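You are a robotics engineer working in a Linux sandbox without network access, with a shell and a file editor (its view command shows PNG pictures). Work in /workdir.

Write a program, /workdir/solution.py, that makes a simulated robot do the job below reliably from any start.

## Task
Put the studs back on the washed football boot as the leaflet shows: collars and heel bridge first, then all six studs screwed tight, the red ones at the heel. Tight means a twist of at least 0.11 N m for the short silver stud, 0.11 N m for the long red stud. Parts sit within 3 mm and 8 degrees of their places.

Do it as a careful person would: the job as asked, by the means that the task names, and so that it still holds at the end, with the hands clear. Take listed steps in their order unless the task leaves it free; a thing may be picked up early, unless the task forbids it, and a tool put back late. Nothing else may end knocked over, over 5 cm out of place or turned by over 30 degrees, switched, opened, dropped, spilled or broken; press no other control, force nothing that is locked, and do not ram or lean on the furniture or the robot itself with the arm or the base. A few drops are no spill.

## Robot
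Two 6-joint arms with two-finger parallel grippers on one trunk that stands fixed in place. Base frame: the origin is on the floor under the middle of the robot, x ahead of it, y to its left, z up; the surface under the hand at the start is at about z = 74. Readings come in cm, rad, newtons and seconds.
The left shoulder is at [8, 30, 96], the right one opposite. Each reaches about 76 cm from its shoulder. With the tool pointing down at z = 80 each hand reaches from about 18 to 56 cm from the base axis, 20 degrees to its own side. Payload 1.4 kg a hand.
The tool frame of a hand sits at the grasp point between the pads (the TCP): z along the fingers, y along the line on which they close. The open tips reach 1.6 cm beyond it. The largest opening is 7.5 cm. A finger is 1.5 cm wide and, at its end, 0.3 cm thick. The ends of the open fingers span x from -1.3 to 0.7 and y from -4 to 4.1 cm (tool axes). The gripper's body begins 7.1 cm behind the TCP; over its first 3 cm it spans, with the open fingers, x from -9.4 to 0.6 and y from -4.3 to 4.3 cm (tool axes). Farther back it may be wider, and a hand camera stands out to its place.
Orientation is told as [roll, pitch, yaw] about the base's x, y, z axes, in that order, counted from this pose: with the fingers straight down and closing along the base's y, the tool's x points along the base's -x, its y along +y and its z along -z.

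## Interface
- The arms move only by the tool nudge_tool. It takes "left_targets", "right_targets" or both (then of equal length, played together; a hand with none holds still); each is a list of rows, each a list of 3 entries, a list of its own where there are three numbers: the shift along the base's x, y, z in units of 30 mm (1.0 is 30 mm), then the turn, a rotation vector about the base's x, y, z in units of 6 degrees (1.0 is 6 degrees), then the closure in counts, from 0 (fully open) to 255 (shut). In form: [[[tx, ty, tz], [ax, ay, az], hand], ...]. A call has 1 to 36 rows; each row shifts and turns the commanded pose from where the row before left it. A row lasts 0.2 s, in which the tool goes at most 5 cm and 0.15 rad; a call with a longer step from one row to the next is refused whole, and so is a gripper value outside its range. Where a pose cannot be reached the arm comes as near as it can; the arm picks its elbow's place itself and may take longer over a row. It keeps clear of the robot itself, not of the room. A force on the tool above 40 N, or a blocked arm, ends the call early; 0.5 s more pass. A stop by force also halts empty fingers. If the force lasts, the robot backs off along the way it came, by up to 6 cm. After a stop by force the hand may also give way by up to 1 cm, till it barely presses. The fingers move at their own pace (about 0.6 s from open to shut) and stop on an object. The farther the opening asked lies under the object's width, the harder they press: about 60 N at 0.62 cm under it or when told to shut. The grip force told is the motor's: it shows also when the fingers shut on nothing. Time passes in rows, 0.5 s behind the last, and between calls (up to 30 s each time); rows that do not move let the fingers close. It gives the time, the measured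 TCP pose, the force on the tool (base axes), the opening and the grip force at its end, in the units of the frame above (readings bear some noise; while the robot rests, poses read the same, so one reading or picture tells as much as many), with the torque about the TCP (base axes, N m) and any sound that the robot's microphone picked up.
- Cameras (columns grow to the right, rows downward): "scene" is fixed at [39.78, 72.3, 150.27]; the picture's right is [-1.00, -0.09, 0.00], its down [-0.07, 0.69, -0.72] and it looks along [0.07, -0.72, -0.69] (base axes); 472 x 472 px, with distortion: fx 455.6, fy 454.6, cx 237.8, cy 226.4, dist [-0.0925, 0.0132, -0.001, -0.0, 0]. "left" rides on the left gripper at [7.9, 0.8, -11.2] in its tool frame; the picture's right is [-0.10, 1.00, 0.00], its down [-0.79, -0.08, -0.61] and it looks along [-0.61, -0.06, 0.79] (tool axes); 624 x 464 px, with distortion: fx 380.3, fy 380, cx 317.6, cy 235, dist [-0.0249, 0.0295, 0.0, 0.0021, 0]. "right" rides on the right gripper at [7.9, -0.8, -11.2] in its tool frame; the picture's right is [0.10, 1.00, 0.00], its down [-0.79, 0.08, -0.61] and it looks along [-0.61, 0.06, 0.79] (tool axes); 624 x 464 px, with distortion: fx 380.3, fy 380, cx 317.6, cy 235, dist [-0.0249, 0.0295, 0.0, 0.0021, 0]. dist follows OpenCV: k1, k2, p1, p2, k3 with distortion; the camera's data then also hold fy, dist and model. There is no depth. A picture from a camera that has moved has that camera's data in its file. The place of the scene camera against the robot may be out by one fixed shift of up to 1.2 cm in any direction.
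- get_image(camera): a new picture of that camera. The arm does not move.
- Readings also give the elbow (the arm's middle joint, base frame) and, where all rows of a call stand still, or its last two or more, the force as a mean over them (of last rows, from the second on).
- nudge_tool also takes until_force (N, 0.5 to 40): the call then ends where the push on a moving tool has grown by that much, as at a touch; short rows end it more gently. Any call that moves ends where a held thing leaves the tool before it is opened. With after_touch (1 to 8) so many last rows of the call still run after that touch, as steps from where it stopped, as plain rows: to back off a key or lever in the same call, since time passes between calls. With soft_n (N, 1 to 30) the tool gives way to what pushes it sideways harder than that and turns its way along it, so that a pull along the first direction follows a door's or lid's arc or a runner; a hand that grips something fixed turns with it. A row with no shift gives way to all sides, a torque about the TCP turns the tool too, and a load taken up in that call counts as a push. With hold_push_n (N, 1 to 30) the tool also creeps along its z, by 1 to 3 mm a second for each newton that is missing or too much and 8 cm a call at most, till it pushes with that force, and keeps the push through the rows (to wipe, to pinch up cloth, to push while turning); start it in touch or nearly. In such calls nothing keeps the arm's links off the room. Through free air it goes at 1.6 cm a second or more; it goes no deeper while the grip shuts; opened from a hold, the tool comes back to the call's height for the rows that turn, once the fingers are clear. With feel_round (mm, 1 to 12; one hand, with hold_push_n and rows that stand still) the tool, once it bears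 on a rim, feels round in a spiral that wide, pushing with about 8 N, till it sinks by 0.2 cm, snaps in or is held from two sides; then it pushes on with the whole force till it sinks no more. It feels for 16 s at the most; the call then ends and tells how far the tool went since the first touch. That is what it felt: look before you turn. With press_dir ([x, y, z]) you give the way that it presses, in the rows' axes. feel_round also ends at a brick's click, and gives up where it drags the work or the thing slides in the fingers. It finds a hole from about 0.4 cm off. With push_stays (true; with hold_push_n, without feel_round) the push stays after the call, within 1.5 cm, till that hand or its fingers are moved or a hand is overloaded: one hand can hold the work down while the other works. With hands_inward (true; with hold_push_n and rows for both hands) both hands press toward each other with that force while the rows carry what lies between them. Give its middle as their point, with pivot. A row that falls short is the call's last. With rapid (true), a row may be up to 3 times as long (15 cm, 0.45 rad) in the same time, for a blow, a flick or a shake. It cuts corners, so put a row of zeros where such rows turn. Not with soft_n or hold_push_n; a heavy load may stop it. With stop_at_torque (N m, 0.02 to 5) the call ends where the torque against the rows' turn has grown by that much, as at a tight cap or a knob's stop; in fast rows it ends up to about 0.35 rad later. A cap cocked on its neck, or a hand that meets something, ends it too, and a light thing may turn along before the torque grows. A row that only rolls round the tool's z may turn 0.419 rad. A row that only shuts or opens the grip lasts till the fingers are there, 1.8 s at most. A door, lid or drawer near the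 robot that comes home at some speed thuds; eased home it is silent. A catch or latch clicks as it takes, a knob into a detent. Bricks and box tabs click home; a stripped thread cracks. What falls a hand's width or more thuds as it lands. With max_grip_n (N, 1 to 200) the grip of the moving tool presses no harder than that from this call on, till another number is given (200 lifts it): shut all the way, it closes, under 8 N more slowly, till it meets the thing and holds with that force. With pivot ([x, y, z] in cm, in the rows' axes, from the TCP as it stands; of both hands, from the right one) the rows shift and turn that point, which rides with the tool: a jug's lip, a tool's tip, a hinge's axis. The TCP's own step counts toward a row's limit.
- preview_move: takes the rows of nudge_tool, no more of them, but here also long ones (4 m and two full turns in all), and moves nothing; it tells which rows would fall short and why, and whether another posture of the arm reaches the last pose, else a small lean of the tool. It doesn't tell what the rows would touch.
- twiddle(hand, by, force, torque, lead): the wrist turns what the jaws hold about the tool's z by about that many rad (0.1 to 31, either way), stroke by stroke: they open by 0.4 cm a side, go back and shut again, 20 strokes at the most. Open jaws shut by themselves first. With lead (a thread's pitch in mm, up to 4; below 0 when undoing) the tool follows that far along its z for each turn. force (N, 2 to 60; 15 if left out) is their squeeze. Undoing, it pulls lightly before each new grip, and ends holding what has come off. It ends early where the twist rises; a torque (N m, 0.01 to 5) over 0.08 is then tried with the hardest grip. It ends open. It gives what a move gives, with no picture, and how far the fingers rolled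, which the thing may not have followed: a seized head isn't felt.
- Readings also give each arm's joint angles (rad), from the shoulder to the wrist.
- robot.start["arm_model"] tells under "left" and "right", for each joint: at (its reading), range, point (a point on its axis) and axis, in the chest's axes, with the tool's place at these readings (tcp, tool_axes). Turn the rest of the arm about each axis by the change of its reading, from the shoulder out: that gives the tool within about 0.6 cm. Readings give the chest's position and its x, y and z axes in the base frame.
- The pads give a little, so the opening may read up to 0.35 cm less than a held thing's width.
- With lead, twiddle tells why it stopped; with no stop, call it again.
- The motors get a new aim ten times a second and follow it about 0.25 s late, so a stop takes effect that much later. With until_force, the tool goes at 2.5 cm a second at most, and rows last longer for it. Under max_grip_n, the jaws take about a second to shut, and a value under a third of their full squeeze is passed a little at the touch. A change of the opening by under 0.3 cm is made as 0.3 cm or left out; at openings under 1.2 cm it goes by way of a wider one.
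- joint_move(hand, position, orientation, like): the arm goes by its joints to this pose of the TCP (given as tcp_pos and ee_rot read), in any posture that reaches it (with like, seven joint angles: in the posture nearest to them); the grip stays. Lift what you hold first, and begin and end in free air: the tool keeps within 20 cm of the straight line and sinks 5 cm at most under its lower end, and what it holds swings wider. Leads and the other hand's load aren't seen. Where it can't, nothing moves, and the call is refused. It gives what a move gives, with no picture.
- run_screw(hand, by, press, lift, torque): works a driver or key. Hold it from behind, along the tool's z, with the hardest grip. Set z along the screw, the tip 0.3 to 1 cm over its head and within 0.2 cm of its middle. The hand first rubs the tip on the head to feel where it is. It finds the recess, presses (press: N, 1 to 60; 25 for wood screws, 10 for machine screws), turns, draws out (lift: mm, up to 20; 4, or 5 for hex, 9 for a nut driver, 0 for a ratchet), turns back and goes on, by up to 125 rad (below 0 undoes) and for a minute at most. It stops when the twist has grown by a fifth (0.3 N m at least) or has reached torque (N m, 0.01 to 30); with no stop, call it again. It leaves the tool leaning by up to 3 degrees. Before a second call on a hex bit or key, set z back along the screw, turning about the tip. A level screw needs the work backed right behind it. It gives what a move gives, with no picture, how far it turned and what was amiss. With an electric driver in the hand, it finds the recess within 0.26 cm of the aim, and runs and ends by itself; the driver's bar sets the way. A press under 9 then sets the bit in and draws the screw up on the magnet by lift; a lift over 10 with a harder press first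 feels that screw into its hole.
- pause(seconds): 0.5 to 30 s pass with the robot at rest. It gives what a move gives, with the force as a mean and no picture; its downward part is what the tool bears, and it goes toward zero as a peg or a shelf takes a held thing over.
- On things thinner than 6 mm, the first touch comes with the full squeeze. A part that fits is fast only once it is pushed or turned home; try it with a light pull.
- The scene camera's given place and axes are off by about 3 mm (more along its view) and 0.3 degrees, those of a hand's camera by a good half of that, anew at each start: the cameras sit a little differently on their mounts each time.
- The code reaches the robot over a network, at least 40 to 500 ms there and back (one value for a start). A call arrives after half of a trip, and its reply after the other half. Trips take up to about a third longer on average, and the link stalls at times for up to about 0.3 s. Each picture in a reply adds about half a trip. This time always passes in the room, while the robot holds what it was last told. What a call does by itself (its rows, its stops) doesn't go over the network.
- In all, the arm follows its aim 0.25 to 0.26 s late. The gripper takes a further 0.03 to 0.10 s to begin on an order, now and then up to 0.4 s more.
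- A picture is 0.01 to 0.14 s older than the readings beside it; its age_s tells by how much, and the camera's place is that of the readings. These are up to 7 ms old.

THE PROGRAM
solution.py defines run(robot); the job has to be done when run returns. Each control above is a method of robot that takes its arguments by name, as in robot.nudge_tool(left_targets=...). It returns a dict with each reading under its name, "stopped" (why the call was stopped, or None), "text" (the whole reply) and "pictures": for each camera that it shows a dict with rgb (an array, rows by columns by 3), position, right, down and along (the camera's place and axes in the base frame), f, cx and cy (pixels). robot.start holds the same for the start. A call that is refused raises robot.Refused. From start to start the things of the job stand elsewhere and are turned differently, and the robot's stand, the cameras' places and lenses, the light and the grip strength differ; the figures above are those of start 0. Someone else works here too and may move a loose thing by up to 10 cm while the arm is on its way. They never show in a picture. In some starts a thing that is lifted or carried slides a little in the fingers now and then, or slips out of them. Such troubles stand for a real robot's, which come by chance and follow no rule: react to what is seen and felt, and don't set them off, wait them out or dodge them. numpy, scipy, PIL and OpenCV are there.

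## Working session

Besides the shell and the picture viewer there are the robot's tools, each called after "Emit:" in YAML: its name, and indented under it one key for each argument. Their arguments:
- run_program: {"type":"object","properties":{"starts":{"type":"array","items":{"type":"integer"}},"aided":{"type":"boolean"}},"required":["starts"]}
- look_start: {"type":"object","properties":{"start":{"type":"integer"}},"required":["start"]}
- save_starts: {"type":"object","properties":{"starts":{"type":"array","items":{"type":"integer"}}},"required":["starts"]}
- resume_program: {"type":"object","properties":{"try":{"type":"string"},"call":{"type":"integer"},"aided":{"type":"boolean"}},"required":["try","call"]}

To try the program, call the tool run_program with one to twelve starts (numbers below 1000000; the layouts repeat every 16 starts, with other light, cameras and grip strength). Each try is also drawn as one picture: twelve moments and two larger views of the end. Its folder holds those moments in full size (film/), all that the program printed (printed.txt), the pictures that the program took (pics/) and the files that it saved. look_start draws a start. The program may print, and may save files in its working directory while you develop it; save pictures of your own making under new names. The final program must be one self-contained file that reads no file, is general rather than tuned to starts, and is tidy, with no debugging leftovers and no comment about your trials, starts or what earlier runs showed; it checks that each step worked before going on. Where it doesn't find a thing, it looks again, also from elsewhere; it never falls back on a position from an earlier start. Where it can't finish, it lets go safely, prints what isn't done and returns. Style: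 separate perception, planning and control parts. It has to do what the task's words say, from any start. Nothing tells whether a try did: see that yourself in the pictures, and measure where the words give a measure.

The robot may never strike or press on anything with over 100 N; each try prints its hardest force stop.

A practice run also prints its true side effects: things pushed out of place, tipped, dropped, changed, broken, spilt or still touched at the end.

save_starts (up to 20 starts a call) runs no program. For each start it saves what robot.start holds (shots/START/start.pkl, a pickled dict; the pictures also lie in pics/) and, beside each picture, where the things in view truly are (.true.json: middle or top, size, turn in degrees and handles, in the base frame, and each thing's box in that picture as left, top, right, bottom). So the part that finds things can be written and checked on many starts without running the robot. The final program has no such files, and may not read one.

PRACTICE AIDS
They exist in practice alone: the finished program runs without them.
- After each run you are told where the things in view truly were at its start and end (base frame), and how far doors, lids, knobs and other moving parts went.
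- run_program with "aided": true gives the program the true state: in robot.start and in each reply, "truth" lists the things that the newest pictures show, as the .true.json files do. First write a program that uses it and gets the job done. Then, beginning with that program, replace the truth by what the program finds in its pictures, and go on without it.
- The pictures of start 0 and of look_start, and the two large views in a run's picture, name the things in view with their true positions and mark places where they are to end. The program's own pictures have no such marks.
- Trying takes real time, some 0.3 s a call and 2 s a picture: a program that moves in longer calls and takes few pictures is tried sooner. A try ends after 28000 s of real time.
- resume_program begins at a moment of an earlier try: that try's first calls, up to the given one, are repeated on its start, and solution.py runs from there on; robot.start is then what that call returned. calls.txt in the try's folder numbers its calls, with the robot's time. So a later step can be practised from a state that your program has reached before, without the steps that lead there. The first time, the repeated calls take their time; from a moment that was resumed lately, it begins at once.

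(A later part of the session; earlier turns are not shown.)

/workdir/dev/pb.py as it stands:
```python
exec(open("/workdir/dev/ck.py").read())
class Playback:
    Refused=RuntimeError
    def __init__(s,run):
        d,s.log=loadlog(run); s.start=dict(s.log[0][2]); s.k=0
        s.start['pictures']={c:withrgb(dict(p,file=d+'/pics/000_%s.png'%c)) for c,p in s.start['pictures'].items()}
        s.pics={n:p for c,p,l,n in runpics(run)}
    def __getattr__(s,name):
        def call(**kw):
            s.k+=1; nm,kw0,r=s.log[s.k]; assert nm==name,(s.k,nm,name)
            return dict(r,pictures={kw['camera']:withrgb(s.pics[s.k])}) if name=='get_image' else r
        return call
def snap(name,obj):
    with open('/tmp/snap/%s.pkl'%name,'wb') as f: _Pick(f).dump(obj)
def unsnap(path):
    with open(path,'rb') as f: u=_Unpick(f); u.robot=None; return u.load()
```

Emit:
run_program:
  starts: [400,401,402,403,404,405,406,407,408,409,410,411]
  aided: false

```text
start 400: the program ran to its end; ended at 1999 s after 1154 calls; force stops 0; side effects: none; picture: runs/055_start400/film.png
truly, at the start (base frame, cm): yellow stud collar middle [52.4, 26.4, 74.5], turned 75.0 degrees; yellow stud collar middle [57.7, 38.1, 74.5], turned 165.0 degrees; yellow stud collar middle [44.5, 16.1, 74.5], turned 145.0 degrees; yellow stud collar middle [62.6, 16.6, 74.5], turned -84.0 degrees; white heel bridge middle [73.0, 19.2, 74.5], turned 116.0 degrees; short silver stud middle [42.3, -24.1, 76.0], turned -95.0 degrees; short silver stud middle [41.8, -28.7, 76.0], turned -78.0 degrees; short silver stud middle [46.7, -24.5, 76.0], turned -61.0 degrees; short silver stud middle [46.3, -29.1, 76.0], turned -44.0 degrees; long red stud middle [51.2, -25.0, 76.3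], turned -27.0 degrees; long red stud middle [50.8, -29.5, 76.3], turned -10.0 degrees; stud block middle [46.5, -26.8, 75.0], turned -95.0 degrees
truly, at the end (base frame, cm): yellow stud collar middle [51.6, -6.0, 89.8], turned 14.0 degrees; yellow stud collar middle [53.1, -12.0, 89.8], turned 101.0 degrees; yellow stud collar middle [57.4, -12.0, 89.8], turned 114.0 degrees; yellow stud collar middle [57.8, -6.0, 89.8], turned -110.0 degrees; white heel bridge middle [55.0, 6.8, 89.8], turned 90.0 degrees; short silver stud middle [51.7, -6.0, 90.3], turned -118.0 degrees; short silver stud middle [53.0, -12.0, 90.3], turned -66.0 degrees; short silver stud middle [57.4, -12.0, 90.3], turned -66.0 degrees; short silver stud middle [57.8, -6.0, 90.3], turned -65.0 degrees; long red stud middle [57.0, 6.8, 90.6], turned -46.0 degrees; long red stud middle [53.0, 6.8, 90.6], turned -33.0 degrees; stud block middle [46.0, -26.9, 75.0], turned -95.0 degrees

start 401: the program ran to its end; ended at 2274 s after 1134 calls; force stops 0; side effects: none; picture: runs/055_start401/film.png
truly, at the start (base frame, cm): yellow stud collar middle [34.6, 35.1, 74.5], turned 16.0 degrees; yellow stud collar middle [38.7, 49.1, 74.5], turned -49.0 degrees; yellow stud collar middle [53.6, 34.7, 74.5], turned -128.0 degrees; yellow stud collar middle [54.5, 27.7, 74.5], turned -51.0 degrees; white heel bridge middle [77.0, 37.6, 74.5], turned -70.0 degrees; short silver stud middle [50.0, -5.5, 74.7], turned 152.0 degrees; short silver stud middle [40.9, -18.1, 76.0], turned -62.0 degrees; short silver stud middle [44.4, -12.7, 76.0], turned -45.0 degrees; short silver stud middle [45.3, -17.2, 76.0], turned -28.0 degrees; long red stud middle [48.8, -11.9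, 76.3], turned -11.0 degrees; long red stud middle [49.7, -16.4, 76.3], turned 6.0 degrees; stud block middle [44.8, -15.0, 75.0], turned -79.0 degrees
truly, at the end (base frame, cm): yellow stud collar middle [48.0, 3.0, 89.8], turned -84.0 degrees; yellow stud collar middle [46.6, 9.0, 89.8], turned -131.0 degrees; yellow stud collar middle [52.4, 3.0, 89.8], turned 145.0 degrees; yellow stud collar middle [52.8, 9.0, 89.8], turned -19.0 degrees; white heel bridge middle [50.0, 21.7, 89.8], turned -90.0 degrees; short silver stud middle [46.7, 9.0, 90.3], turned 37.0 degrees; short silver stud middle [52.8, 9.0, 90.3], turned -63.0 degrees; short silver stud middle [52.4, 3.0, 90.3], turned -58.0 degrees; short silver stud middle [48.0, 3.0, 90.3], turned -47.0 degrees; long red stud middle [52.0, 21.8, 90.6], turned -39.0 degrees; long red stud middle [48.0, 21.8, 90.6], turned 19.0 degrees

start 402: the program ran to its end; ended at 1928 s after 1095 calls; force stops 0; side effects: none; picture: runs/055_start402/film.png
truly, at the start (base frame, cm): yellow stud collar middle [38.8, 19.6, 74.5], turned -72.0 degrees; yellow stud collar middle [53.8, 29.1, 74.5], turned 114.0 degrees; yellow stud collar middle [43.4, 12.7, 74.5], turned 93.0 degrees; yellow stud collar middle [43.8, 31.0, 74.5], turned 57.0 degrees; white heel bridge middle [75.6, 27.8, 74.5], turned 127.0 degrees; short silver stud middle [39.5, -23.7, 76.0], turned -68.0 degrees; short silver stud middle [41.3, -27.9, 76.0], turned -51.0 degrees; short silver stud middle [43.7, -22.0, 76.0], turned -34.0 degrees; short silver stud middle [45.4, -26.2, 76.0], turned -17.0 degrees; long red stud middle [47.9, -20.3, 76.3], turned 0.0 degrees; long red stud middle [49.6, -24.6,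 76.3], turned 17.0 degrees; stud block middle [44.6, -24.1, 75.0], turned -68.0 degrees; leaflet middle [72.0, -2.7, 87.3], turned -86.0 degrees
truly, at the end (base frame, cm): yellow stud collar middle [52.9, -1.0, 89.8], turned -87.0 degrees; yellow stud collar middle [48.0, -7.0, 89.8], turned 63.0 degrees; yellow stud collar middle [52.4, -7.1, 89.8], turned 42.0 degrees; yellow stud collar middle [46.6, -1.0, 89.8], turned -131.0 degrees; white heel bridge middle [50.0, 11.7, 89.8], turned 90.0 degrees; short silver stud middle [52.4, -7.0, 90.3], turned -89.0 degrees; short silver stud middle [52.8, -1.0, 90.3], turned -56.0 degrees; short silver stud middle [48.0, -7.0, 90.3], turned -60.0 degrees; short silver stud middle [46.7, -1.0, 90.3], turned -80.0 degrees; long red stud middle [52.0, 11.8, 90.6], turned 12.0 degrees; long red stud middle [48.0, 11.8, 90.6], turned 12.0 degrees; stud block middle [44.1, -24.0, 75.0], turned -68.0 degrees
Trouble: no clear way for the left arm.

start 403: the program ran to its end; ended at 2173 s after 1058 calls; force stops 0; side effects: none; picture: runs/055_start403/film.png
truly, at the start (base frame, cm): yellow stud collar middle [34.0, -16.4, 74.5], turned -95.0 degrees; yellow stud collar middle [45.8, -10.2, 74.5], turned 93.0 degrees; yellow stud collar middle [62.0, -13.3, 74.5], turned 42.0 degrees; yellow stud collar middle [58.6, 2.3, 74.5], turned -158.0 degrees; white heel bridge middle [51.0, -4.9, 74.5], turned -99.0 degrees; short silver stud middle [48.8, -43.9, 76.0], turned -106.0 degrees; short silver stud middle [47.5, -48.4, 76.0], turned -89.0 degrees; short silver stud middle [53.1, -45.2, 76.0], turned -72.0 degrees; short silver stud middle [51.8, -49.6, 76.0], turned -55.0 degrees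; long red stud middle [57.4, -46.5, 76.3], turned -38.0 degrees; long red stud middle [56.1, -50.9, 76.3], turned -21.0 degrees; stud block middle [52.5, -47.4, 75.0], turned -106.0 degrees
truly, at the end (base frame, cm): yellow stud collar middle [52.4, -37.0, 89.8], turned -141.0 degrees; yellow stud collar middle [46.7, -31.0, 89.8], turned 117.0 degrees; yellow stud collar middle [48.0, -37.0, 89.8], turned 44.0 degrees; yellow stud collar middle [52.8, -31.0, 89.8], turned 164.0 degrees; white heel bridge middle [50.0, -18.1, 89.8], turned -90.0 degrees; short silver stud middle [48.0, -37.0, 90.3], turned 137.0 degrees; short silver stud middle [52.4, -37.0, 90.3], turned -100.0 degrees; short silver stud middle [46.7, -31.0, 90.3], turned -149.0 degrees; short silver stud middle [52.9, -31.0, 90.3], turned -94.0 degrees; long red stud middle [48.0, -18.2, 90.6], turned -76.0 degrees; long red stud middle [52.0, -18.2, 90.6], turned -22.0 degrees; stud block middle [51.6, -46.8, 75.0], turned -107.0 degrees

start 404: the program ran to its end; ended at 2011 s after 1149 calls; force stops 0; side effects: none; picture: runs/055_start404/film.png
truly, at the start (base frame, cm): yellow stud collar middle [47.4, 27.5, 74.5], turned -7.0 degrees; yellow stud collar middle [47.4, 41.1, 74.5], turned 165.0 degrees; yellow stud collar middle [51.7, 31.7, 74.5], turned -17.0 degrees; white heel bridge middle [65.3, 30.9, 74.5], turned 5.0 degrees; short silver stud middle [35.9, -18.5, 76.0], turned -71.0 degrees; short silver stud middle [37.4, -22.9, 76.0], turned -54.0 degrees; short silver stud middle [40.2, -17.1, 76.0], turned -37.0 degrees; short silver stud middle [41.7, -21.4, 76.0], turned -20.0 degrees; long red stud middle [44.4, -15.6, 76.3], turned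 -3.0 degrees; long red stud middle [45.9, -19.9, 76.3], turned 14.0 degrees; stud block middle [40.9, -19.2, 75.0], turned -71.0 degrees; leaflet middle [77.8, -7.2, 87.3], turned -86.0 degrees
truly, at the end (base frame, cm): yellow stud collar middle [52.4, -6.9, 89.8], turned -123.0 degrees; yellow stud collar middle [48.0, -7.0, 89.8], turned 44.0 degrees; yellow stud collar middle [46.7, -0.9, 89.8], turned -61.0 degrees; yellow stud collar middle [52.8, -1.1, 89.8], turned -160.0 degrees; white heel bridge middle [50.0, 11.7, 89.8], turned -90.0 degrees; short silver stud middle [52.4, -7.0, 90.3], turned -163.0 degrees; short silver stud middle [48.0, -7.0, 90.3], turned -87.0 degrees; short silver stud middle [52.9, -1.0, 90.3], turned -117.0 degrees; short silver stud middle [46.6, -1.0, 90.3], turned -80.0 degrees; long red stud middle [52.0, 11.8, 90.6], turned -51.0 degrees; long red stud middle [48.0, 11.8, 90.6], turned 10.0 degrees; stud block middle [40.5, -19.4, 75.0], turned -72.0 degrees

start 405: the program ran to its end; ended at 2142 s after 1152 calls; force stops 0; side effects: none; picture: runs/055_start405/film.png
truly, at the start (base frame, cm): yellow stud collar middle [28.2, 4.3, 74.5], turned 68.0 degrees; yellow stud collar middle [33.8, 23.0, 74.5], turned -116.0 degrees; yellow stud collar middle [61.6, 7.5, 74.5], turned 49.0 degrees; yellow stud collar middle [44.3, 23.0, 74.5], turned -73.0 degrees; white heel bridge middle [61.6, 15.1, 74.5], turned 30.0 degrees; short silver stud middle [38.9, -21.3, 76.0], turned -92.0 degrees; short silver stud middle [51.6, -31.6, 74.7], turned 78.0 degrees; short silver stud middle [43.4, -21.5, 76.0], turned -58.0 degrees; short silver stud middle [43.2, -26.1, 76.0], turned -41.0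 degrees; long red stud middle [47.9, -21.7, 76.3], turned -24.0 degrees; long red stud middle [47.7, -26.3, 76.3], turned -7.0 degrees; stud block middle [43.3, -23.8, 75.0], turned -92.0 degrees
truly, at the end (base frame, cm): yellow stud collar middle [52.9, -6.0, 89.8], turned 14.0 degrees; yellow stud collar middle [52.4, -12.0, 89.8], turned -173.0 degrees; yellow stud collar middle [46.6, -6.0, 89.8], turned 7.0 degrees; yellow stud collar middle [48.1, -12.0, 89.8], turned -126.0 degrees; white heel bridge middle [50.0, 6.8, 89.8], turned 89.0 degrees; short silver stud middle [52.8, -6.0, 90.3], turned -125.0 degrees; short silver stud middle [46.7, -6.0, 90.3], turned 50.0 degrees; short silver stud middle [48.0, -12.0, 90.3], turned -33.0 degrees; short silver stud middle [52.4, -12.0, 90.3], turned -94.0 degrees; long red stud middle [48.0, 6.8, 90.6], turned -74.0 degrees; long red stud middle [52.0, 6.8, 90.6], turned 9.0 degrees; stud block middle [42.8, -24.0, 75.0], turned -91.0 degrees

start 406: the program ran to its end; ended at 1951 s after 1144 calls; force stops 0; side effects: none; picture: runs/055_start406/film.png
truly, at the start (base frame, cm): yellow stud collar middle [19.6, 41.0, 74.5], turned 69.0 degrees; yellow stud collar middle [42.5, 50.3, 74.5], turned -122.0 degrees; white heel bridge middle [29.9, 46.2, 74.5], turned -156.0 degrees; short silver stud middle [55.7, 16.3, 76.0], turned -69.0 degrees; short silver stud middle [57.3, 12.0, 76.0], turned -52.0 degrees; short silver stud middle [59.9, 17.9, 76.0], turned -35.0 degrees; short silver stud middle [61.5, 13.6, 76.0], turned -18.0 degrees; long red stud middle [64.1, 19.5, 76.3], turned -1.0 degrees; long red stud middle [65.7, 15.2, 76.3], turned 16.0 degrees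; stud block middle [60.7, 15.7, 75.0], turned -69.0 degrees; leaflet middle [56.7, 59.0, 87.3], turned -42.0 degrees; black drip cup middle [61.2, -63.6, 75.0], turned -140.0 degrees
truly, at the end (base frame, cm): yellow stud collar middle [52.7, 28.6, 89.8], turned -23.0 degrees; yellow stud collar middle [44.2, 28.8, 89.8], turned -32.0 degrees; yellow stud collar middle [48.7, 33.1, 89.8], turned -123.0 degrees; yellow stud collar middle [49.5, 25.5, 89.8], turned -135.0 degrees; white heel bridge middle [37.5, 40.1, 89.8], turned -45.0 degrees; short silver stud middle [44.3, 28.7, 90.3], turned -151.0 degrees; short silver stud middle [52.6, 28.6, 90.3], turned -89.0 degrees; short silver stud middle [49.5, 25.5, 90.3], turned -90.0 degrees; short silver stud middle [48.7, 33.1, 90.3], turned -21.0 degrees; long red stud middle [36.2, 38.7, 90.6], turned -9.0 degrees; long red stud middle [39.0, 41.6, 90.6], turned -12.0 degrees; leaflet middle [56.7, 59.0, 87.3], turned -42.0 degrees

start 407: the program ran to its end; ended at 1854 s after 1103 calls; force stops 0; side effects: none; picture: runs/055_start407/film.png
truly, at the start (base frame, cm): yellow stud collar middle [35.1, 13.7, 74.5], turned 6.0 degrees; yellow stud collar middle [43.5, 17.8, 74.5], turned -135.0 degrees; yellow stud collar middle [51.5, 9.0, 74.5], turned -157.0 degrees; yellow stud collar middle [37.5, 19.4, 74.5], turned -68.0 degrees; white heel bridge middle [62.3, 16.4, 74.5], turned -170.0 degrees; short silver stud middle [43.4, -38.6, 76.0], turned -59.0 degrees; short silver stud middle [45.7, -42.6, 76.0], turned -42.0 degrees; short silver stud middle [47.2, -36.4, 76.0], turned -25.0 degrees; short silver stud middle [49.6, -40.3, 76.0], turned -8.0 degrees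; long red stud middle [51.1, -34.1, 76.3], turned 9.0 degrees; long red stud middle [53.5, -38.0, 76.3], turned 26.0 degrees; stud block middle [48.4, -38.3, 75.0], turned -59.0 degrees
truly, at the end (base frame, cm): yellow stud collar middle [52.4, -17.0, 89.8], turned -48.0 degrees; yellow stud collar middle [48.0, -17.1, 89.8], turned 178.0 degrees; yellow stud collar middle [46.6, -11.0, 89.8], turned 169.0 degrees; yellow stud collar middle [52.9, -11.0, 89.8], turned -132.0 degrees; white heel bridge middle [50.0, 1.8, 89.8], turned -92.0 degrees; short silver stud middle [48.0, -17.0, 90.3], turned -140.0 degrees; short silver stud middle [52.4, -17.0, 90.3], turned -9.0 degrees; short silver stud middle [52.8, -11.0, 90.3], turned -70.0 degrees; short silver stud middle [46.6, -11.0, 90.3], turned -1.0 degrees; long red stud middle [52.0, 1.8, 90.6], turned -50.0 degrees; long red stud middle [48.0, 1.8, 90.6], turned 3.0 degrees; stud block middle [47.6, -38.2, 75.0], turned -60.0 degrees
Trouble: the collar is not where it was.

start 408: the program ran to its end; ended at 2095 s after 1123 calls; force stops 0; side effects: none; picture: runs/055_start408/film.png
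truly, at the start (base frame, cm): yellow stud collar middle [59.0, 24.9, 74.5], turned -152.0 degrees; yellow stud collar middle [46.2, 43.6, 74.5], turned -119.0 degrees; yellow stud collar middle [42.0, 13.8, 74.5], turned -110.0 degrees; yellow stud collar middle [50.2, 27.0, 74.5], turned 44.0 degrees; white heel bridge middle [73.9, 21.4, 74.5], turned -144.0 degrees; short silver stud middle [45.2, -27.4, 76.0], turned -76.0 degrees; short silver stud middle [46.3, -31.9, 76.0], turned -59.0 degrees; short silver stud middle [49.5, -26.3, 76.0], turned -42.0 degrees; short silver stud middle [50.7, -30.8, 76.0], turned -25.0 degrees; long red stud middle [53.9, -25.2, 76.3], turned -8.0 degrees; long red stud middle [55.0, -29.7, 76.3], turned 9.0 degrees; stud block middle [50.1, -28.5, 75.0], turned -76.0 degrees; leaflet middle [78.1, -9.7, 87.3], turned -95.0 degrees
truly, at the end (base frame, cm): yellow stud collar middle [52.4, -7.0, 89.8], turned 169.0 degrees; yellow stud collar middle [46.7, -1.0, 89.8], turned 169.0 degrees; yellow stud collar middle [48.0, -7.0, 89.8], turned -143.0 degrees; yellow stud collar middle [52.8, -1.0, 89.8], turned -4.0 degrees; white heel bridge middle [50.0, 11.7, 89.8], turned -90.0 degrees; short silver stud middle [52.4, -7.0, 90.3], turned -62.0 degrees; short silver stud middle [48.0, -7.0, 90.3], turned -73.0 degrees; short silver stud middle [52.9, -1.0, 90.3], turned -54.0 degrees; short silver stud middle [46.7, -1.0, 90.3], turned -45.0 degrees; long red stud middle [52.0, 11.8, 90.6], turned 12.0 degrees; long red stud middle [48.0, 11.8, 90.6], turned 22.0 degrees; stud block middle [49.5, -28.8, 75.0], turned -77.0 degrees

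start 409: the program ran to its end; ended at 1973 s after 1181 calls; force stops 0; side effects: none; picture: runs/055_start409/film.png
truly, at the start (base frame, cm): yellow stud collar middle [55.9, 29.4, 74.5], turned 89.0 degrees; yellow stud collar middle [50.0, 43.9, 74.5], turned 97.0 degrees; yellow stud collar middle [62.4, 25.1, 74.5], turned 43.0 degrees; yellow stud collar middle [52.0, 31.0, 74.5], turned -163.0 degrees; white heel bridge middle [67.0, 39.3, 74.5], turned 174.0 degrees; short silver stud middle [40.2, -14.7, 76.0], turned -79.0 degrees; short silver stud middle [41.1, -19.2, 76.0], turned -62.0 degrees; short silver stud middle [44.6, -13.8, 76.0], turned -45.0 degrees; short silver stud middle [45.5, -18.4, 76.0], turned -28.0 degrees; long red stud middle [49.0, -13.0, 76.3], turned -11.0 degrees; long red stud middle [49.9, -17.5, 76.3], turned 6.0 degrees; stud block middle [45.0, -16.1, 75.0], turned -79.0 degrees
truly, at the end (base frame, cm): yellow stud collar middle [57.4, -2.0, 89.8], turned 59.0 degrees; yellow stud collar middle [57.8, 4.0, 89.8], turned 44.0 degrees; yellow stud collar middle [51.6, 4.0, 89.8], turned 13.0 degrees; yellow stud collar middle [53.1, -2.0, 89.8], turned 145.0 degrees; white heel bridge middle [54.9, 16.8, 89.8], turned 89.0 degrees; short silver stud middle [51.6, 4.0, 90.3], turned -60.0 degrees; short silver stud middle [53.0, -2.0, 90.3], turned -56.0 degrees; short silver stud middle [57.8, 4.0, 90.3], turned -62.0 degrees; short silver stud middle [57.4, -2.0, 90.3], turned -56.0 degrees; long red stud middle [57.0, 16.8, 90.6], turned -41.0 degrees; long red stud middle [53.0, 16.8, 90.6], turned 12.0 degrees; black drip cup middle [-1.7, -73.3, 75.0], turned 175.0 degrees

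start 410: the program ran to its end; ended at 1969 s after 1148 calls; force stops 0; side effects: none; picture: runs/055_start410/film.png
truly, at the start (base frame, cm): yellow stud collar middle [44.3, 9.0, 74.5], turned 70.0 degrees; yellow stud collar middle [54.3, 18.0, 74.5], turned 164.0 degrees; yellow stud collar middle [62.2, 15.8, 74.5], turned -111.0 degrees; yellow stud collar middle [57.8, 25.8, 74.5], turned -54.0 degrees; white heel bridge middle [64.9, 26.1, 74.5], turned 172.0 degrees; short silver stud middle [48.2, -18.5, 76.0], turned -113.0 degrees; short silver stud middle [46.4, -22.7, 76.0], turned -96.0 degrees; short silver stud middle [52.3, -20.3, 76.0], turned -79.0 degrees; short silver stud middle [50.5, -24.5, 76.0], turned -62.0 degrees; long red stud middle [56.4, -22.0, 76.3], turned -45.0 degrees; long red stud middle [54.6, -26.2, 76.3], turned -28.0 degrees; stud block middle [51.4, -22.4, 75.0], turned -113.0 degrees
truly, at the end (base frame, cm): yellow stud collar middle [57.4, -12.0, 89.8], turned 29.0 degrees; yellow stud collar middle [53.0, -12.0, 89.8], turned 121.0 degrees; yellow stud collar middle [57.9, -6.0, 89.8], turned -128.0 degrees; yellow stud collar middle [51.6, -6.0, 89.8], turned -94.0 degrees; white heel bridge middle [55.0, 6.7, 89.8], turned 90.0 degrees; short silver stud middle [53.0, -12.0, 90.3], turned 175.0 degrees; short silver stud middle [57.8, -6.0, 90.3], turned -123.0 degrees; short silver stud middle [51.7, -6.0, 90.3], turned -116.0 degrees; short silver stud middle [57.4, -12.0, 90.3], turned -61.0 degrees; long red stud middle [53.0, 6.8, 90.6], turned -96.0 degrees; long red stud middle [57.0, 6.8, 90.6], turned 13.0 degrees

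start 411: the program ran to its end; ended at 1924 s after 1131 calls; force stops 0; side effects: none; picture: runs/055_start411/film.png
truly, at the start (base frame, cm): yellow stud collar middle [34.4, 21.8, 74.5], turned -31.0 degrees; yellow stud collar middle [53.1, 35.2, 74.5], turned -27.0 degrees; yellow stud collar middle [42.1, 18.1, 74.5], turned -71.0 degrees; yellow stud collar middle [56.0, 14.2, 74.5], turned -29.0 degrees; white heel bridge middle [68.3, 28.4, 74.5], turned -101.0 degrees; short silver stud middle [43.7, -22.5, 76.0], turned -89.0 degrees; short silver stud middle [43.8, -27.1, 76.0], turned -72.0 degrees; short silver stud middle [48.2, -22.4, 76.0], turned -55.0 degrees; short silver stud middle [48.3, -27.0, 76.0], turned -38.0 degrees; long red stud middle [52.7, -22.3, 76.3], turned -21.0 degrees; long red stud middle [52.8, -26.9, 76.3], turned -4.0 degrees; stud block middle [48.3, -24.7, 75.0], turned -89.0 degrees; leaflet middle [75.0, -5.9, 87.3], turned -96.0 degrees
truly, at the end (base frame, cm): yellow stud collar middle [52.9, -6.0, 89.8], turned -76.0 degrees; yellow stud collar middle [48.0, -12.0, 89.8], turned -86.0 degrees; yellow stud collar middle [52.4, -12.0, 89.8], turned -112.0 degrees; yellow stud collar middle [46.7, -6.0, 89.8], turned 17.0 degrees; white heel bridge middle [50.0, 6.7, 89.8], turned -90.0 degrees; short silver stud middle [52.4, -12.0, 90.3], turned -64.0 degrees; short silver stud middle [48.0, -12.0, 90.3], turned -64.0 degrees; short silver stud middle [46.6, -6.0, 90.3], turned -57.0 degrees; short silver stud middle [52.8, -6.0, 90.3], turned -59.0 degrees; long red stud middle [48.0, 6.8, 90.6], turned -63.0 degrees; long red stud middle [52.0, 6.8, 90.6], turned -57.0 degrees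; stud block middle [48.0, -24.6, 75.0], turned -88.0 degrees
```

```bash
cd /workdir; cmp solution.py /tmp/solution_055.py && echo "solution.py unchanged"; ls runs/055_start402; ls runs/055_start402/film; cat runs/055_start402/printed.txt; for d in runs/055_start4*; do echo $d $(cat $d/printed.txt | tr '\n' ' '); done
```

```text
solution.py unchanged
calls.txt
film
film.png
pics
printed.txt
solution.py
00_0s.png
01_49s.png
02_107s.png
03_165s.png
04_261s.png
05_494s.png
06_616s.png
07_846s.png
08_1044s.png
09_1289s.png
10_1747s.png
11_1928s.png
Trouble: no clear way for the left arm.
runs/055_start400
runs/055_start401
runs/055_start402 Trouble: no clear way for the left arm.
runs/055_start403
runs/055_start404
runs/055_start405
runs/055_start406
runs/055_start407 Trouble: the collar is not where it was.
runs/055_start408
runs/055_start409
runs/055_start410
runs/055_start411
```

View /workdir/runs/055_start402/film.png

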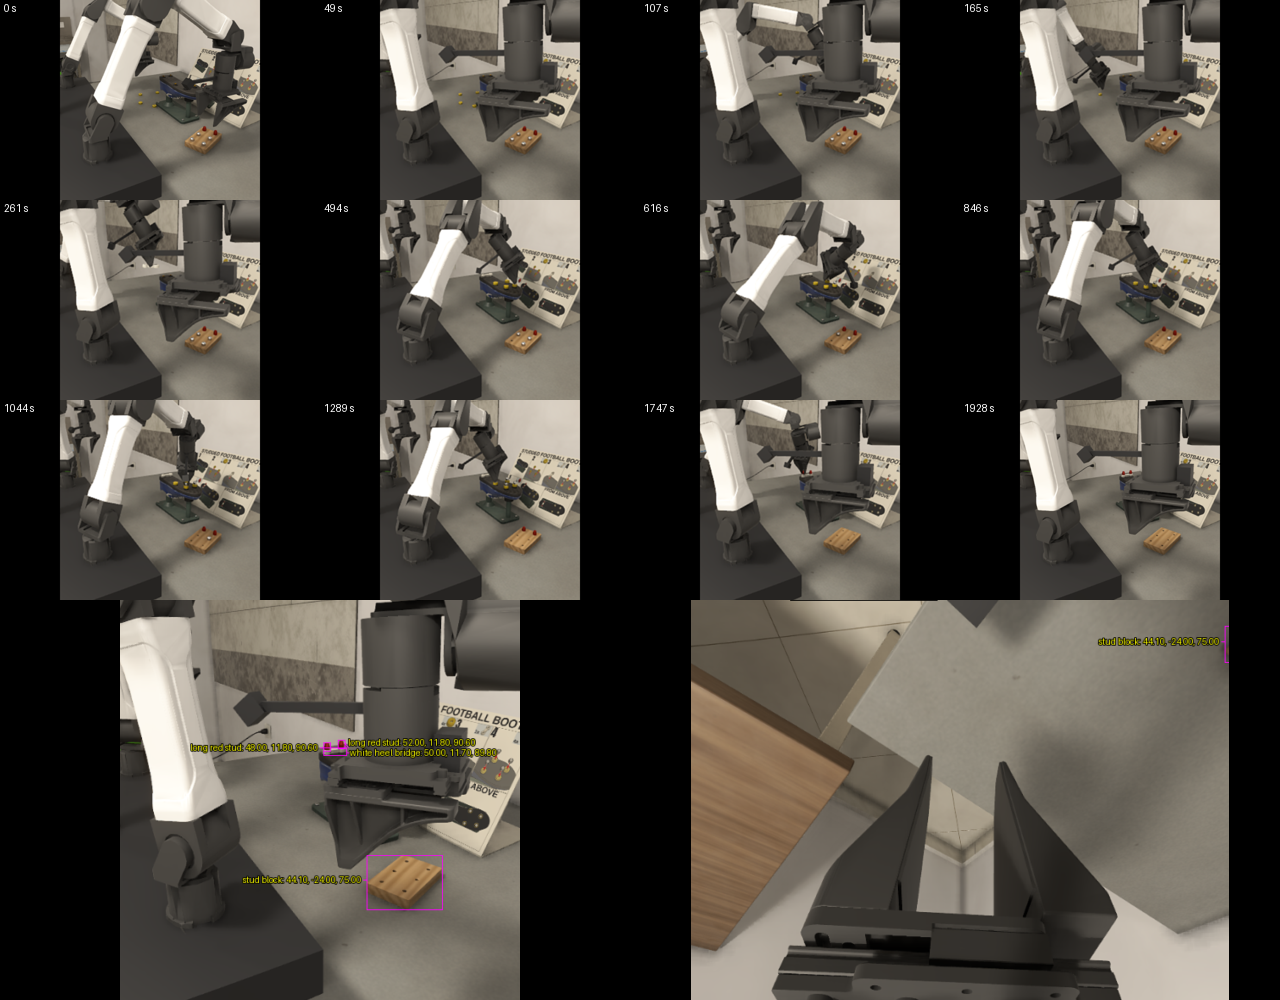

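```bash
cd /workdir; head -5 runs/055_start402/calls.txt | cut -c1-260; grep -n scene runs/055_start402/calls.txt | cut -c1-120; ls runs/055_start402/pics | wc -l; ls dev | tr '\n' ' '
```

```text
1 1.7 s nudge_tool
2 4.5 s nudge_tool
3 5.9 s nudge_tool
4 8.7 s nudge_tool
5 8.8 s get_image
272
_r.py ba1.py ba2.py base0.py build.sh ck.py common.py drop.py ed.py full.py geo.py harness.py kin.py lay.py lib1.py lying.py mfit.py mm.py mont.py pb.py playback.py playback2.py probe.py rawm.py replay.py res.py resume.sh scan.sh sock0.py steps.py t1.py t10.py t11.py t12.py t13.py t14.py t15.py t16.py t17.py t18.py t19.py t2.py t20.py t21.py t22.py t23.py t24.py t25.py t26.py t27.py t28.py t29.py t3.py t30.py t31.py t32.py t33.py t34.py t35.py t36.py t37.py t38.py t39.py t4.py t40.py t41.py t42.py t43.py t44.py t45.py t46.py t47.py t48.py t49.py t5.py t50.py t51.py t52.py t53.py t54.py t55.py t56.py t57.py t58.py t59.py t6.py t60.py t61.py t62.py t63.py t64.py t65.py t66.py t67.py t68.py t69.py t7.py t70.py t71.py t72.py t73.py t74.py t75.py t76.py t77.py t78.py t79.py t8.py t9.py tips.py tips2.py turn.py um.py x1.py x2.py x3.py x4.py x5.py x6.py x7.py x8.py 
```

```bash
cd /workdir; ls runs/055_start402/pics | grep png | tr '\n' ' '; echo; cat dev/um.py; awk '$2>150 && $2<330' runs/055_start402/calls.txt | awk '{printf "%s:%s%s ", $1,$2,substr($4,1,1)}'
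```

```text
000_left.png 000_right.png 000_scene.png 006_scene.png 008_left.png 012_right.png 015_right.png 017_right.png 022_left.png 024_left.png 027_left.png 030_scene.png 031_scene.png 033_left.png 036_left.png 039_left.png 043_left.png 053_left.png 055_left.png 064_left.png 069_left.png 073_left.png 075_left.png 078_left.png 086_left.png 091_left.png 1008_left.png 1020_right.png 1022_right.png 1025_right.png 102_left.png 1032_right.png 1035_right.png 1048_right.png 1060_left.png 1062_left.png 1064_left.png 106_left.png 1091_left.png 110_left.png 1116_left.png 113_left.png 1152_left.png 1163_left.png 116_left.png 124_left.png 127_left.png 137_left.png 141_left.png 146_left.png 149_left.png 152_left.png 155_left.png 163_left.png 165_left.png 175_left.png 178_left.png 183_left.png 187_left.png 189_left.png 192_left.png 205_left.png 207_left.png 220_left.png 222_left.png 225_left.png 233_left.png 235_left.png 244_left.png 251_left.png 253_left.png 256_right.png 259_right.png 262_right.png 269_right.png 273_right.png 279_right.png 281_right.png 292_right.png 301_right.png 304_right.png 306_right.png 339_right.png 367_right.png 404_right.png 417_right.png 419_right.png 422_right.png 429_right.png 431_right.png 446_right.png 456_right.png 458_right.png 460_right.png 490_right.png 517_right.png 553_right.png 566_right.png 568_right.png 571_right.png 577_right.png 579_right.png 589_right.png 599_right.png 601_right.png 603_right.png 635_right.png 661_right.png 698_right.png 710_right.png 712_right.png 715_right.png 722_right.png 725_right.png 734_right.png 737_right.png 746_right.png 755_right.png 757_right.png 761_right.png 790_right.png 817_right.png 853_right.png 865_right.png 869_scene.png 872_left.png 876_right.png 879_right.png 885_right.png 889_right.png 902_right.png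 915_left.png 917_left.png 919_left.png 946_left.png 972_left.png 
import sys,glob,os,numpy as np,cv2
# usage: um.py cols scale run:n[,n|a-b] ...   (raw pictures; env CROP)
cols,scale=int(sys.argv[1]),float(sys.argv[2]); ims=[]
for arg in sys.argv[3:]:
    run,ns=arg.split(':'); d=glob.glob('/workdir/runs/%s*'%run.replace('_','_start'))[0]
    files=sorted(glob.glob(d+'/pics/*.png'),key=lambda p:int(os.path.basename(p).split('_')[0]))
    for a in ns.split(','):
        lo,hi=(map(int,a.split('-')) if '-' in a else (int(a),int(a)))
        for f in files:
            n=os.path.basename(f)[:-4]
            if lo<=int(n.split('_')[0])<=hi:
                im=cv2.imread(f)
                if 'scene' not in n: im=im[::-1,::-1].copy()
                if os.environ.get('CROP'): x0,y0,x1,y1=map(int,os.environ['CROP'].split(',')); im=im[y0:y1,x0:x1]
                im=cv2.resize(im,None,fx=scale,fy=scale,interpolation=cv2.INTER_AREA if scale<1 else cv2.INTER_CUBIC); cv2.putText(im,n,(4,18),0,.55,(0,255,255),2); ims.append(im)
h=max(i.shape[0] for i in ims);w=max(i.shape[1] for i in ims); M=np.zeros(((len(ims)+cols-1)//cols*h,cols*w,3),np.uint8)
for k,i in enumerate(ims): M[k//cols*h:k//cols*h+i.shape[0],k%cols*w:k%cols*w+i.shape[1]]=i
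cv2.imwrite('/workdir/pics/m.png',M)
115:153.1n 116:153.9n 117:154.7n 118:154.8g 119:155.8n 120:156.8n 121:158.2n 122:158.3g 123:160.5n 124:163.5n 125:163.7g 126:165.3n 127:165.4g 128:166.9n 129:168.4n 130:168.5g 131:169.6n 132:171.0n 133:172.6n 134:174.2n 135:176.7n 136:178.2n 137:178.3g 138:179.9n 139:179.9g 140:181.2n 141:182.0n 142:182.8n 143:183.6n 144:184.4n 145:185.2n 146:186.0n 147:186.8n 148:186.9g 149:190.6n 150:191.4n 151:191.6g 152:192.5n 153:193.6n 154:195.0n 155:195.1g 156:202.0n 157:206.8n 158:206.9g 159:214.4n 160:214.5g 161:216.1n 162:217.5n 163:217.6g 164:218.8n 165:219.6n 166:220.7n 167:221.4n 168:222.3n 169:224.0n 170:225.6n 171:229.7n 172:233.9n 173:235.5n 174:235.6g 175:237.2n 176:237.2g 177:238.2n 178:239.0n 179:239.8n 180:240.6n 181:241.4n 182:242.4n 183:243.2n 184:244.0n 185:245.2n 186:246.6n 187:248.3n 188:248.4g 189:250.2n 190:250.3g 191:251.9n 192:253.3n 193:253.4g 194:254.6n 195:255.3n 196:256.8n 197:258.4n 198:260.8n 199:263.0n 200:263.1g 201:264.7n 202:264.8g 203:265.9n 204:266.9n 205:267.7n 206:268.5n 207:269.3n 208:270.1n 209:270.9n 210:271.7n 211:271.8g 212:272.9n 213:273.9n 214:275.3n 215:276.3n 216:278.9n 217:279.0g 218:281.0n 219:281.1g 220:286.7n 221:289.7n 222:289.8g 223:291.5n 224:291.6g 225:293.1n 226:294.5n 227:294.6g 228:295.8n 229:297.4n 230:298.2n 231:299.2n 232:300.6n 233:302.2n 234:302.3g 235:303.9n 236:305.3n 237:305.4g 238:306.5n 239:308.2n 240:309.8n 241:312.1n 242:313.5n 243:313.6g 244:315.3n 245:315.4g 246:316.9n 247:317.7n 248:318.5n 249:319.3n 250:320.2n 251:321.0n 252:321.8n 253:322.6n 254:323.4n 255:323.5g 256:324.5n 257:325.3n 258:328.6n 259:329.8n 
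```

```bash
cd /workdir/dev; python um.py 4 0.5 055_402:017-036,865-876; head -40 ../runs/055_start402/calls.txt | awk '{printf "%s:%s%s ", $1,$2,substr($4,1,1)}'
```

```text
1:1.7n 2:4.5n 3:5.9n 4:8.7n 5:8.8g 6:12.0n 7:12.1g 8:15.8n 9:20.6n 10:20.7g 11:23.0n 12:23.1g 13:26.4n 14:26.5g 15:31.8n 16:37.2n 17:37.3g 18:39.6n 19:39.7g 20:43.2n 21:43.3g 22:49.0n 23:49.1g 24:49.9g 25:54.6n 26:54.8g 27:56.3n 28:56.4g 29:58.8n 30:59.8n 31:59.9g 32:61.4n 33:62.8n 34:62.9g 35:64.2n 36:65.0n 37:66.6n 38:68.2n 39:69.7n 40:71.9n 
```

View /workdir/pics/m.png

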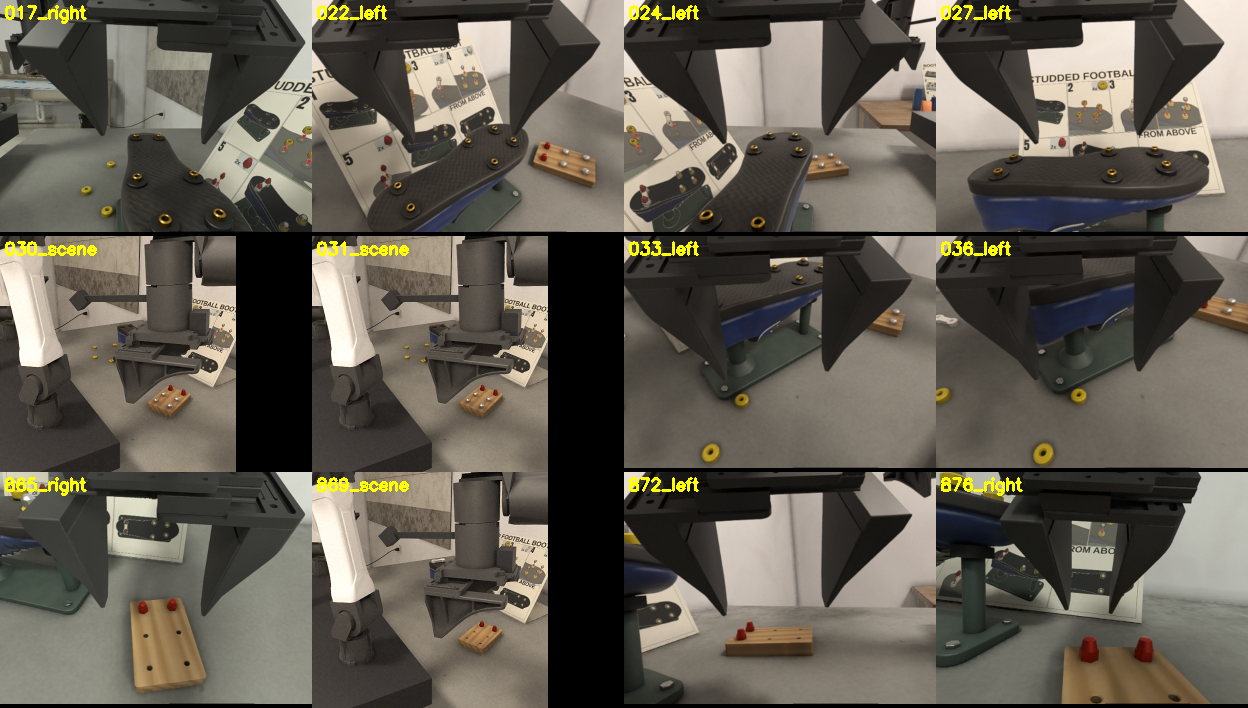

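```bash
cd /workdir/dev; cat t64.py; echo ------; cat t79.py; echo -----; grep -l "no clear way" ../runs/*/printed.txt
```

```text
exec(open("/workdir/dev/pb.py").read())
from multiprocessing import Pool
def one(d):
    run=os.path.basename(d).replace('start',''); cks=sorted(int(f.split('_')[-1][:-4]) for f in glob.glob(d+'/ck_*.pkl'))
    job=load(run,cks[0]); room=job.room; rng=np.random.default_rng(int(run[-3:])); out=[]
    _,log=loadlog(run); shift=None; T={}
    for n,kw,r in log[:cks[0]+1][::-1]:
        for t in (r or {}).get('truth') or []:
            if t['centre'][2]<75 and any(k in t['name'] for k in SHAPES): T.setdefault((t['name'],round(t['centre'][0]),round(t['centre'][1])),t)
    room.forget_table(); parts=[]
    heel=[t for n,kw,r in log[::-1] for t in (r or {}).get('truth') or [] if 'bridge' in t['name'] and t['centre'][2]>85][0]
    shift=(room.boot.pose.p-heel['centre'])*[1,1,0]
    for t in T.values():
        kind=[k for k in ('collar','bridge','silver stud') if k in t['name']][0]
        p=Part(room.belief,kind,Pose(),np.zeros(6)); p.rest(np.array(t['centre'])+shift,(t['yaw']-90)*DEG,.3); room.parts.append(p); parts.append(p)
    for part in parts:
        home=part.pose; others=[p for p in parts if p is not part]
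        for k in range({'collar':4}.get(part.kind,14)):
            for _ in range(50):
                place=home.p+rng.uniform(5,10)*heading(rng.uniform(0,7)); part.rest(place,rng.uniform(0,7),.3)
                sp=load_spheres(part); sp[:,2]=74.6; pl=Planner(room,part)
                g=min(s.distance(q.local(sp[:,:3])).min() for s,q in pl.solids)-1.1
                if g>0.7: break
            goal=Pose([0,0,0]) if part.kind=='bridge' else Pose(SOCKETS[3]+(STUD_START*UP if 'stud' in part.kind else 0))
            keep=room.parts
            if part.kind!='collar': room.parts=[p for p in keep if p.holder or p is part or (part.kind=='bridge' and p.kind!='collar')]
            t=job.choose([part],goal); room.parts=keep
            out.append((run,part.kind,room.boot.pose.local(part.pose.p)[:2],part.pose.p[:2],(bearing(part.pose.R[:,1])/DEG-90),g,t.score if t else -9,t and on_table(t.goal)))
        part.put(home,np.zeros(6))
    return out
R=sum(Pool(2).map(one,[d for d in sorted(glob.glob('/workdir/runs/05[24]_*')) if int(d[-3:]) in (321,325,328,329,330,331,332,333,335,336,338,339,340,342,343,350)],1),[])
_pickle.dump(R,open('/tmp/t64.pkl','wb'))
for kind in SHAPES:
    A=[r for r in R if r[1]==kind]
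    if A: print(kind,len(A),'none',sum(r[6]==-9 for r in A),'low',sum(-9<r[6]<.3 for r in A),'detour',sum(bool(r[7]) for r in A))
for r in R:
    if r[6]<0: print(r[0],r[1],r[2],r[3],'yaw %.0f gap %.1f score %.2f'%r[4:7])
------
exec(open("/workdir/dev/pb.py").read())
from multiprocessing import Pool
run='054_338'; cks=sorted(int(f.split('_')[-1][:-4]) for f in glob.glob('/workdir/runs/054_start338/ck_*.pkl'))
def one(arg):
    x,y,yaw=arg
    job=load(run,cks[-1]); room=job.room
    old=room.boot.pose; R=rot_z(yaw*DEG); new=Pose(np.array([x,y,old.p[2]])-R@BOOT_MIDDLE,R); T=new@old.inverse()
    for t in (room.boot,room.leaflet,room.block): t.put(T@t.pose,np.zeros(6))
    for a in job.rig.arms: room.belief.mean[a.hand.errors]=0
    worst=9; sw=9
    for k,socket in enumerate(SOCKETS):
        stud=room.fitted('red stud' if k<2 else 'silver stud',socket); P=Planner(room,stud)
        sw=min(sw,max(P.sweep(a,new.apply(socket)+SCREW_HEIGHT*UP,SCREW_OPENING)[0] for a in job.rig.arms))
        goal=new@Pose(socket+STUD_START*UP)
        worst=min(worst,max(P.stance(a,like_poses(stud.kind,goal),g).score for a in job.rig.arms for g in grips_for(stud.kind,goal,True)[2::2]))
    room.parts=[p for p in room.parts if 'stud' not in p.kind]; P=Planner(room,room.fitted('bridge',np.zeros(3)))
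    br=max(P.stance(a,like_poses('bridge',new),g).score for a in job.rig.arms for g in grips_for('bridge',new,True)[2::2])
    return '%d%d%d'%tuple(min(9,int(10*v+.99)) for v in (sw,worst,br))
ys=range(40,-41,-10)
with Pool(2) as pool:
  for yaw in (0,45,-45):
    print('yaw',yaw,'y',*['%3d'%y for y in ys])
    for x in (60,55,50,45,40): print('x %d    '%x,*pool.map(one,[(x,y,yaw) for y in ys]),flush=True)
-----
../runs/015_start4/printed.txt
../runs/055_start402/printed.txt
```

```bash
cd /workdir/dev; cat ed.py build.sh full.py scan.sh; wc -l harness.py; nproc
```

```text
def sub(f,a,b,count=1):
    import glob
    f=glob.glob('/workdir/src/%s*.py'%f)[0]; s=open(f).read()
    assert s.count(a)>=1,(f,a[:60]); assert count!=1 or s.count(a)==1,('many',f,a[:60])
    open(f,'w').write(s.replace(a,b))
def between(f,a,b,new):
    import glob
    f=glob.glob('/workdir/src/%s*.py'%f)[0]; s=open(f).read()
    i=s.index(a); j=s.index(b,i) if b else len(s)
    open(f,'w').write(s[:i]+new+s[j:])
#!/bin/bash
cd /workdir; cat src/[a-y]_*.py dev/harness.py "dev/$1" > solution.py; python -c "import ast;ast.parse(open('/workdir/solution.py').read())"
def main(robot):
    trace(2); job=Job(robot)
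    try: job.work()
    finally: checkpoint(job,'end')
#!/bin/bash
for d in /workdir/runs/$1*; do t=$d/trace.txt
echo "$(basename $d) lowers $(grep -c lowered $t) nocatch $(grep -c 'catches False' $t) ejected $(grep 'MISHAP.*hand is empty' $t | grep -c '|') shift $(grep 'STOP.*left the tool' $t | grep -vc 'w 0\.[01]') reach $(grep -c 'STOP out of reach' $t) force $(grep STOP $t | grep -vc 'left the tool\|out of reach') badgrip $(grep ' shut' $t | awk '$NF<1.0' | wc -l) refitF $(grep -c 'refit False' $t) $(grep MISHAP $t | grep -v 'empty.*|' | sed 's/MISHAP //' | cut -c1-45 | tr '\n' ';')"
done
97 harness.py
2
```

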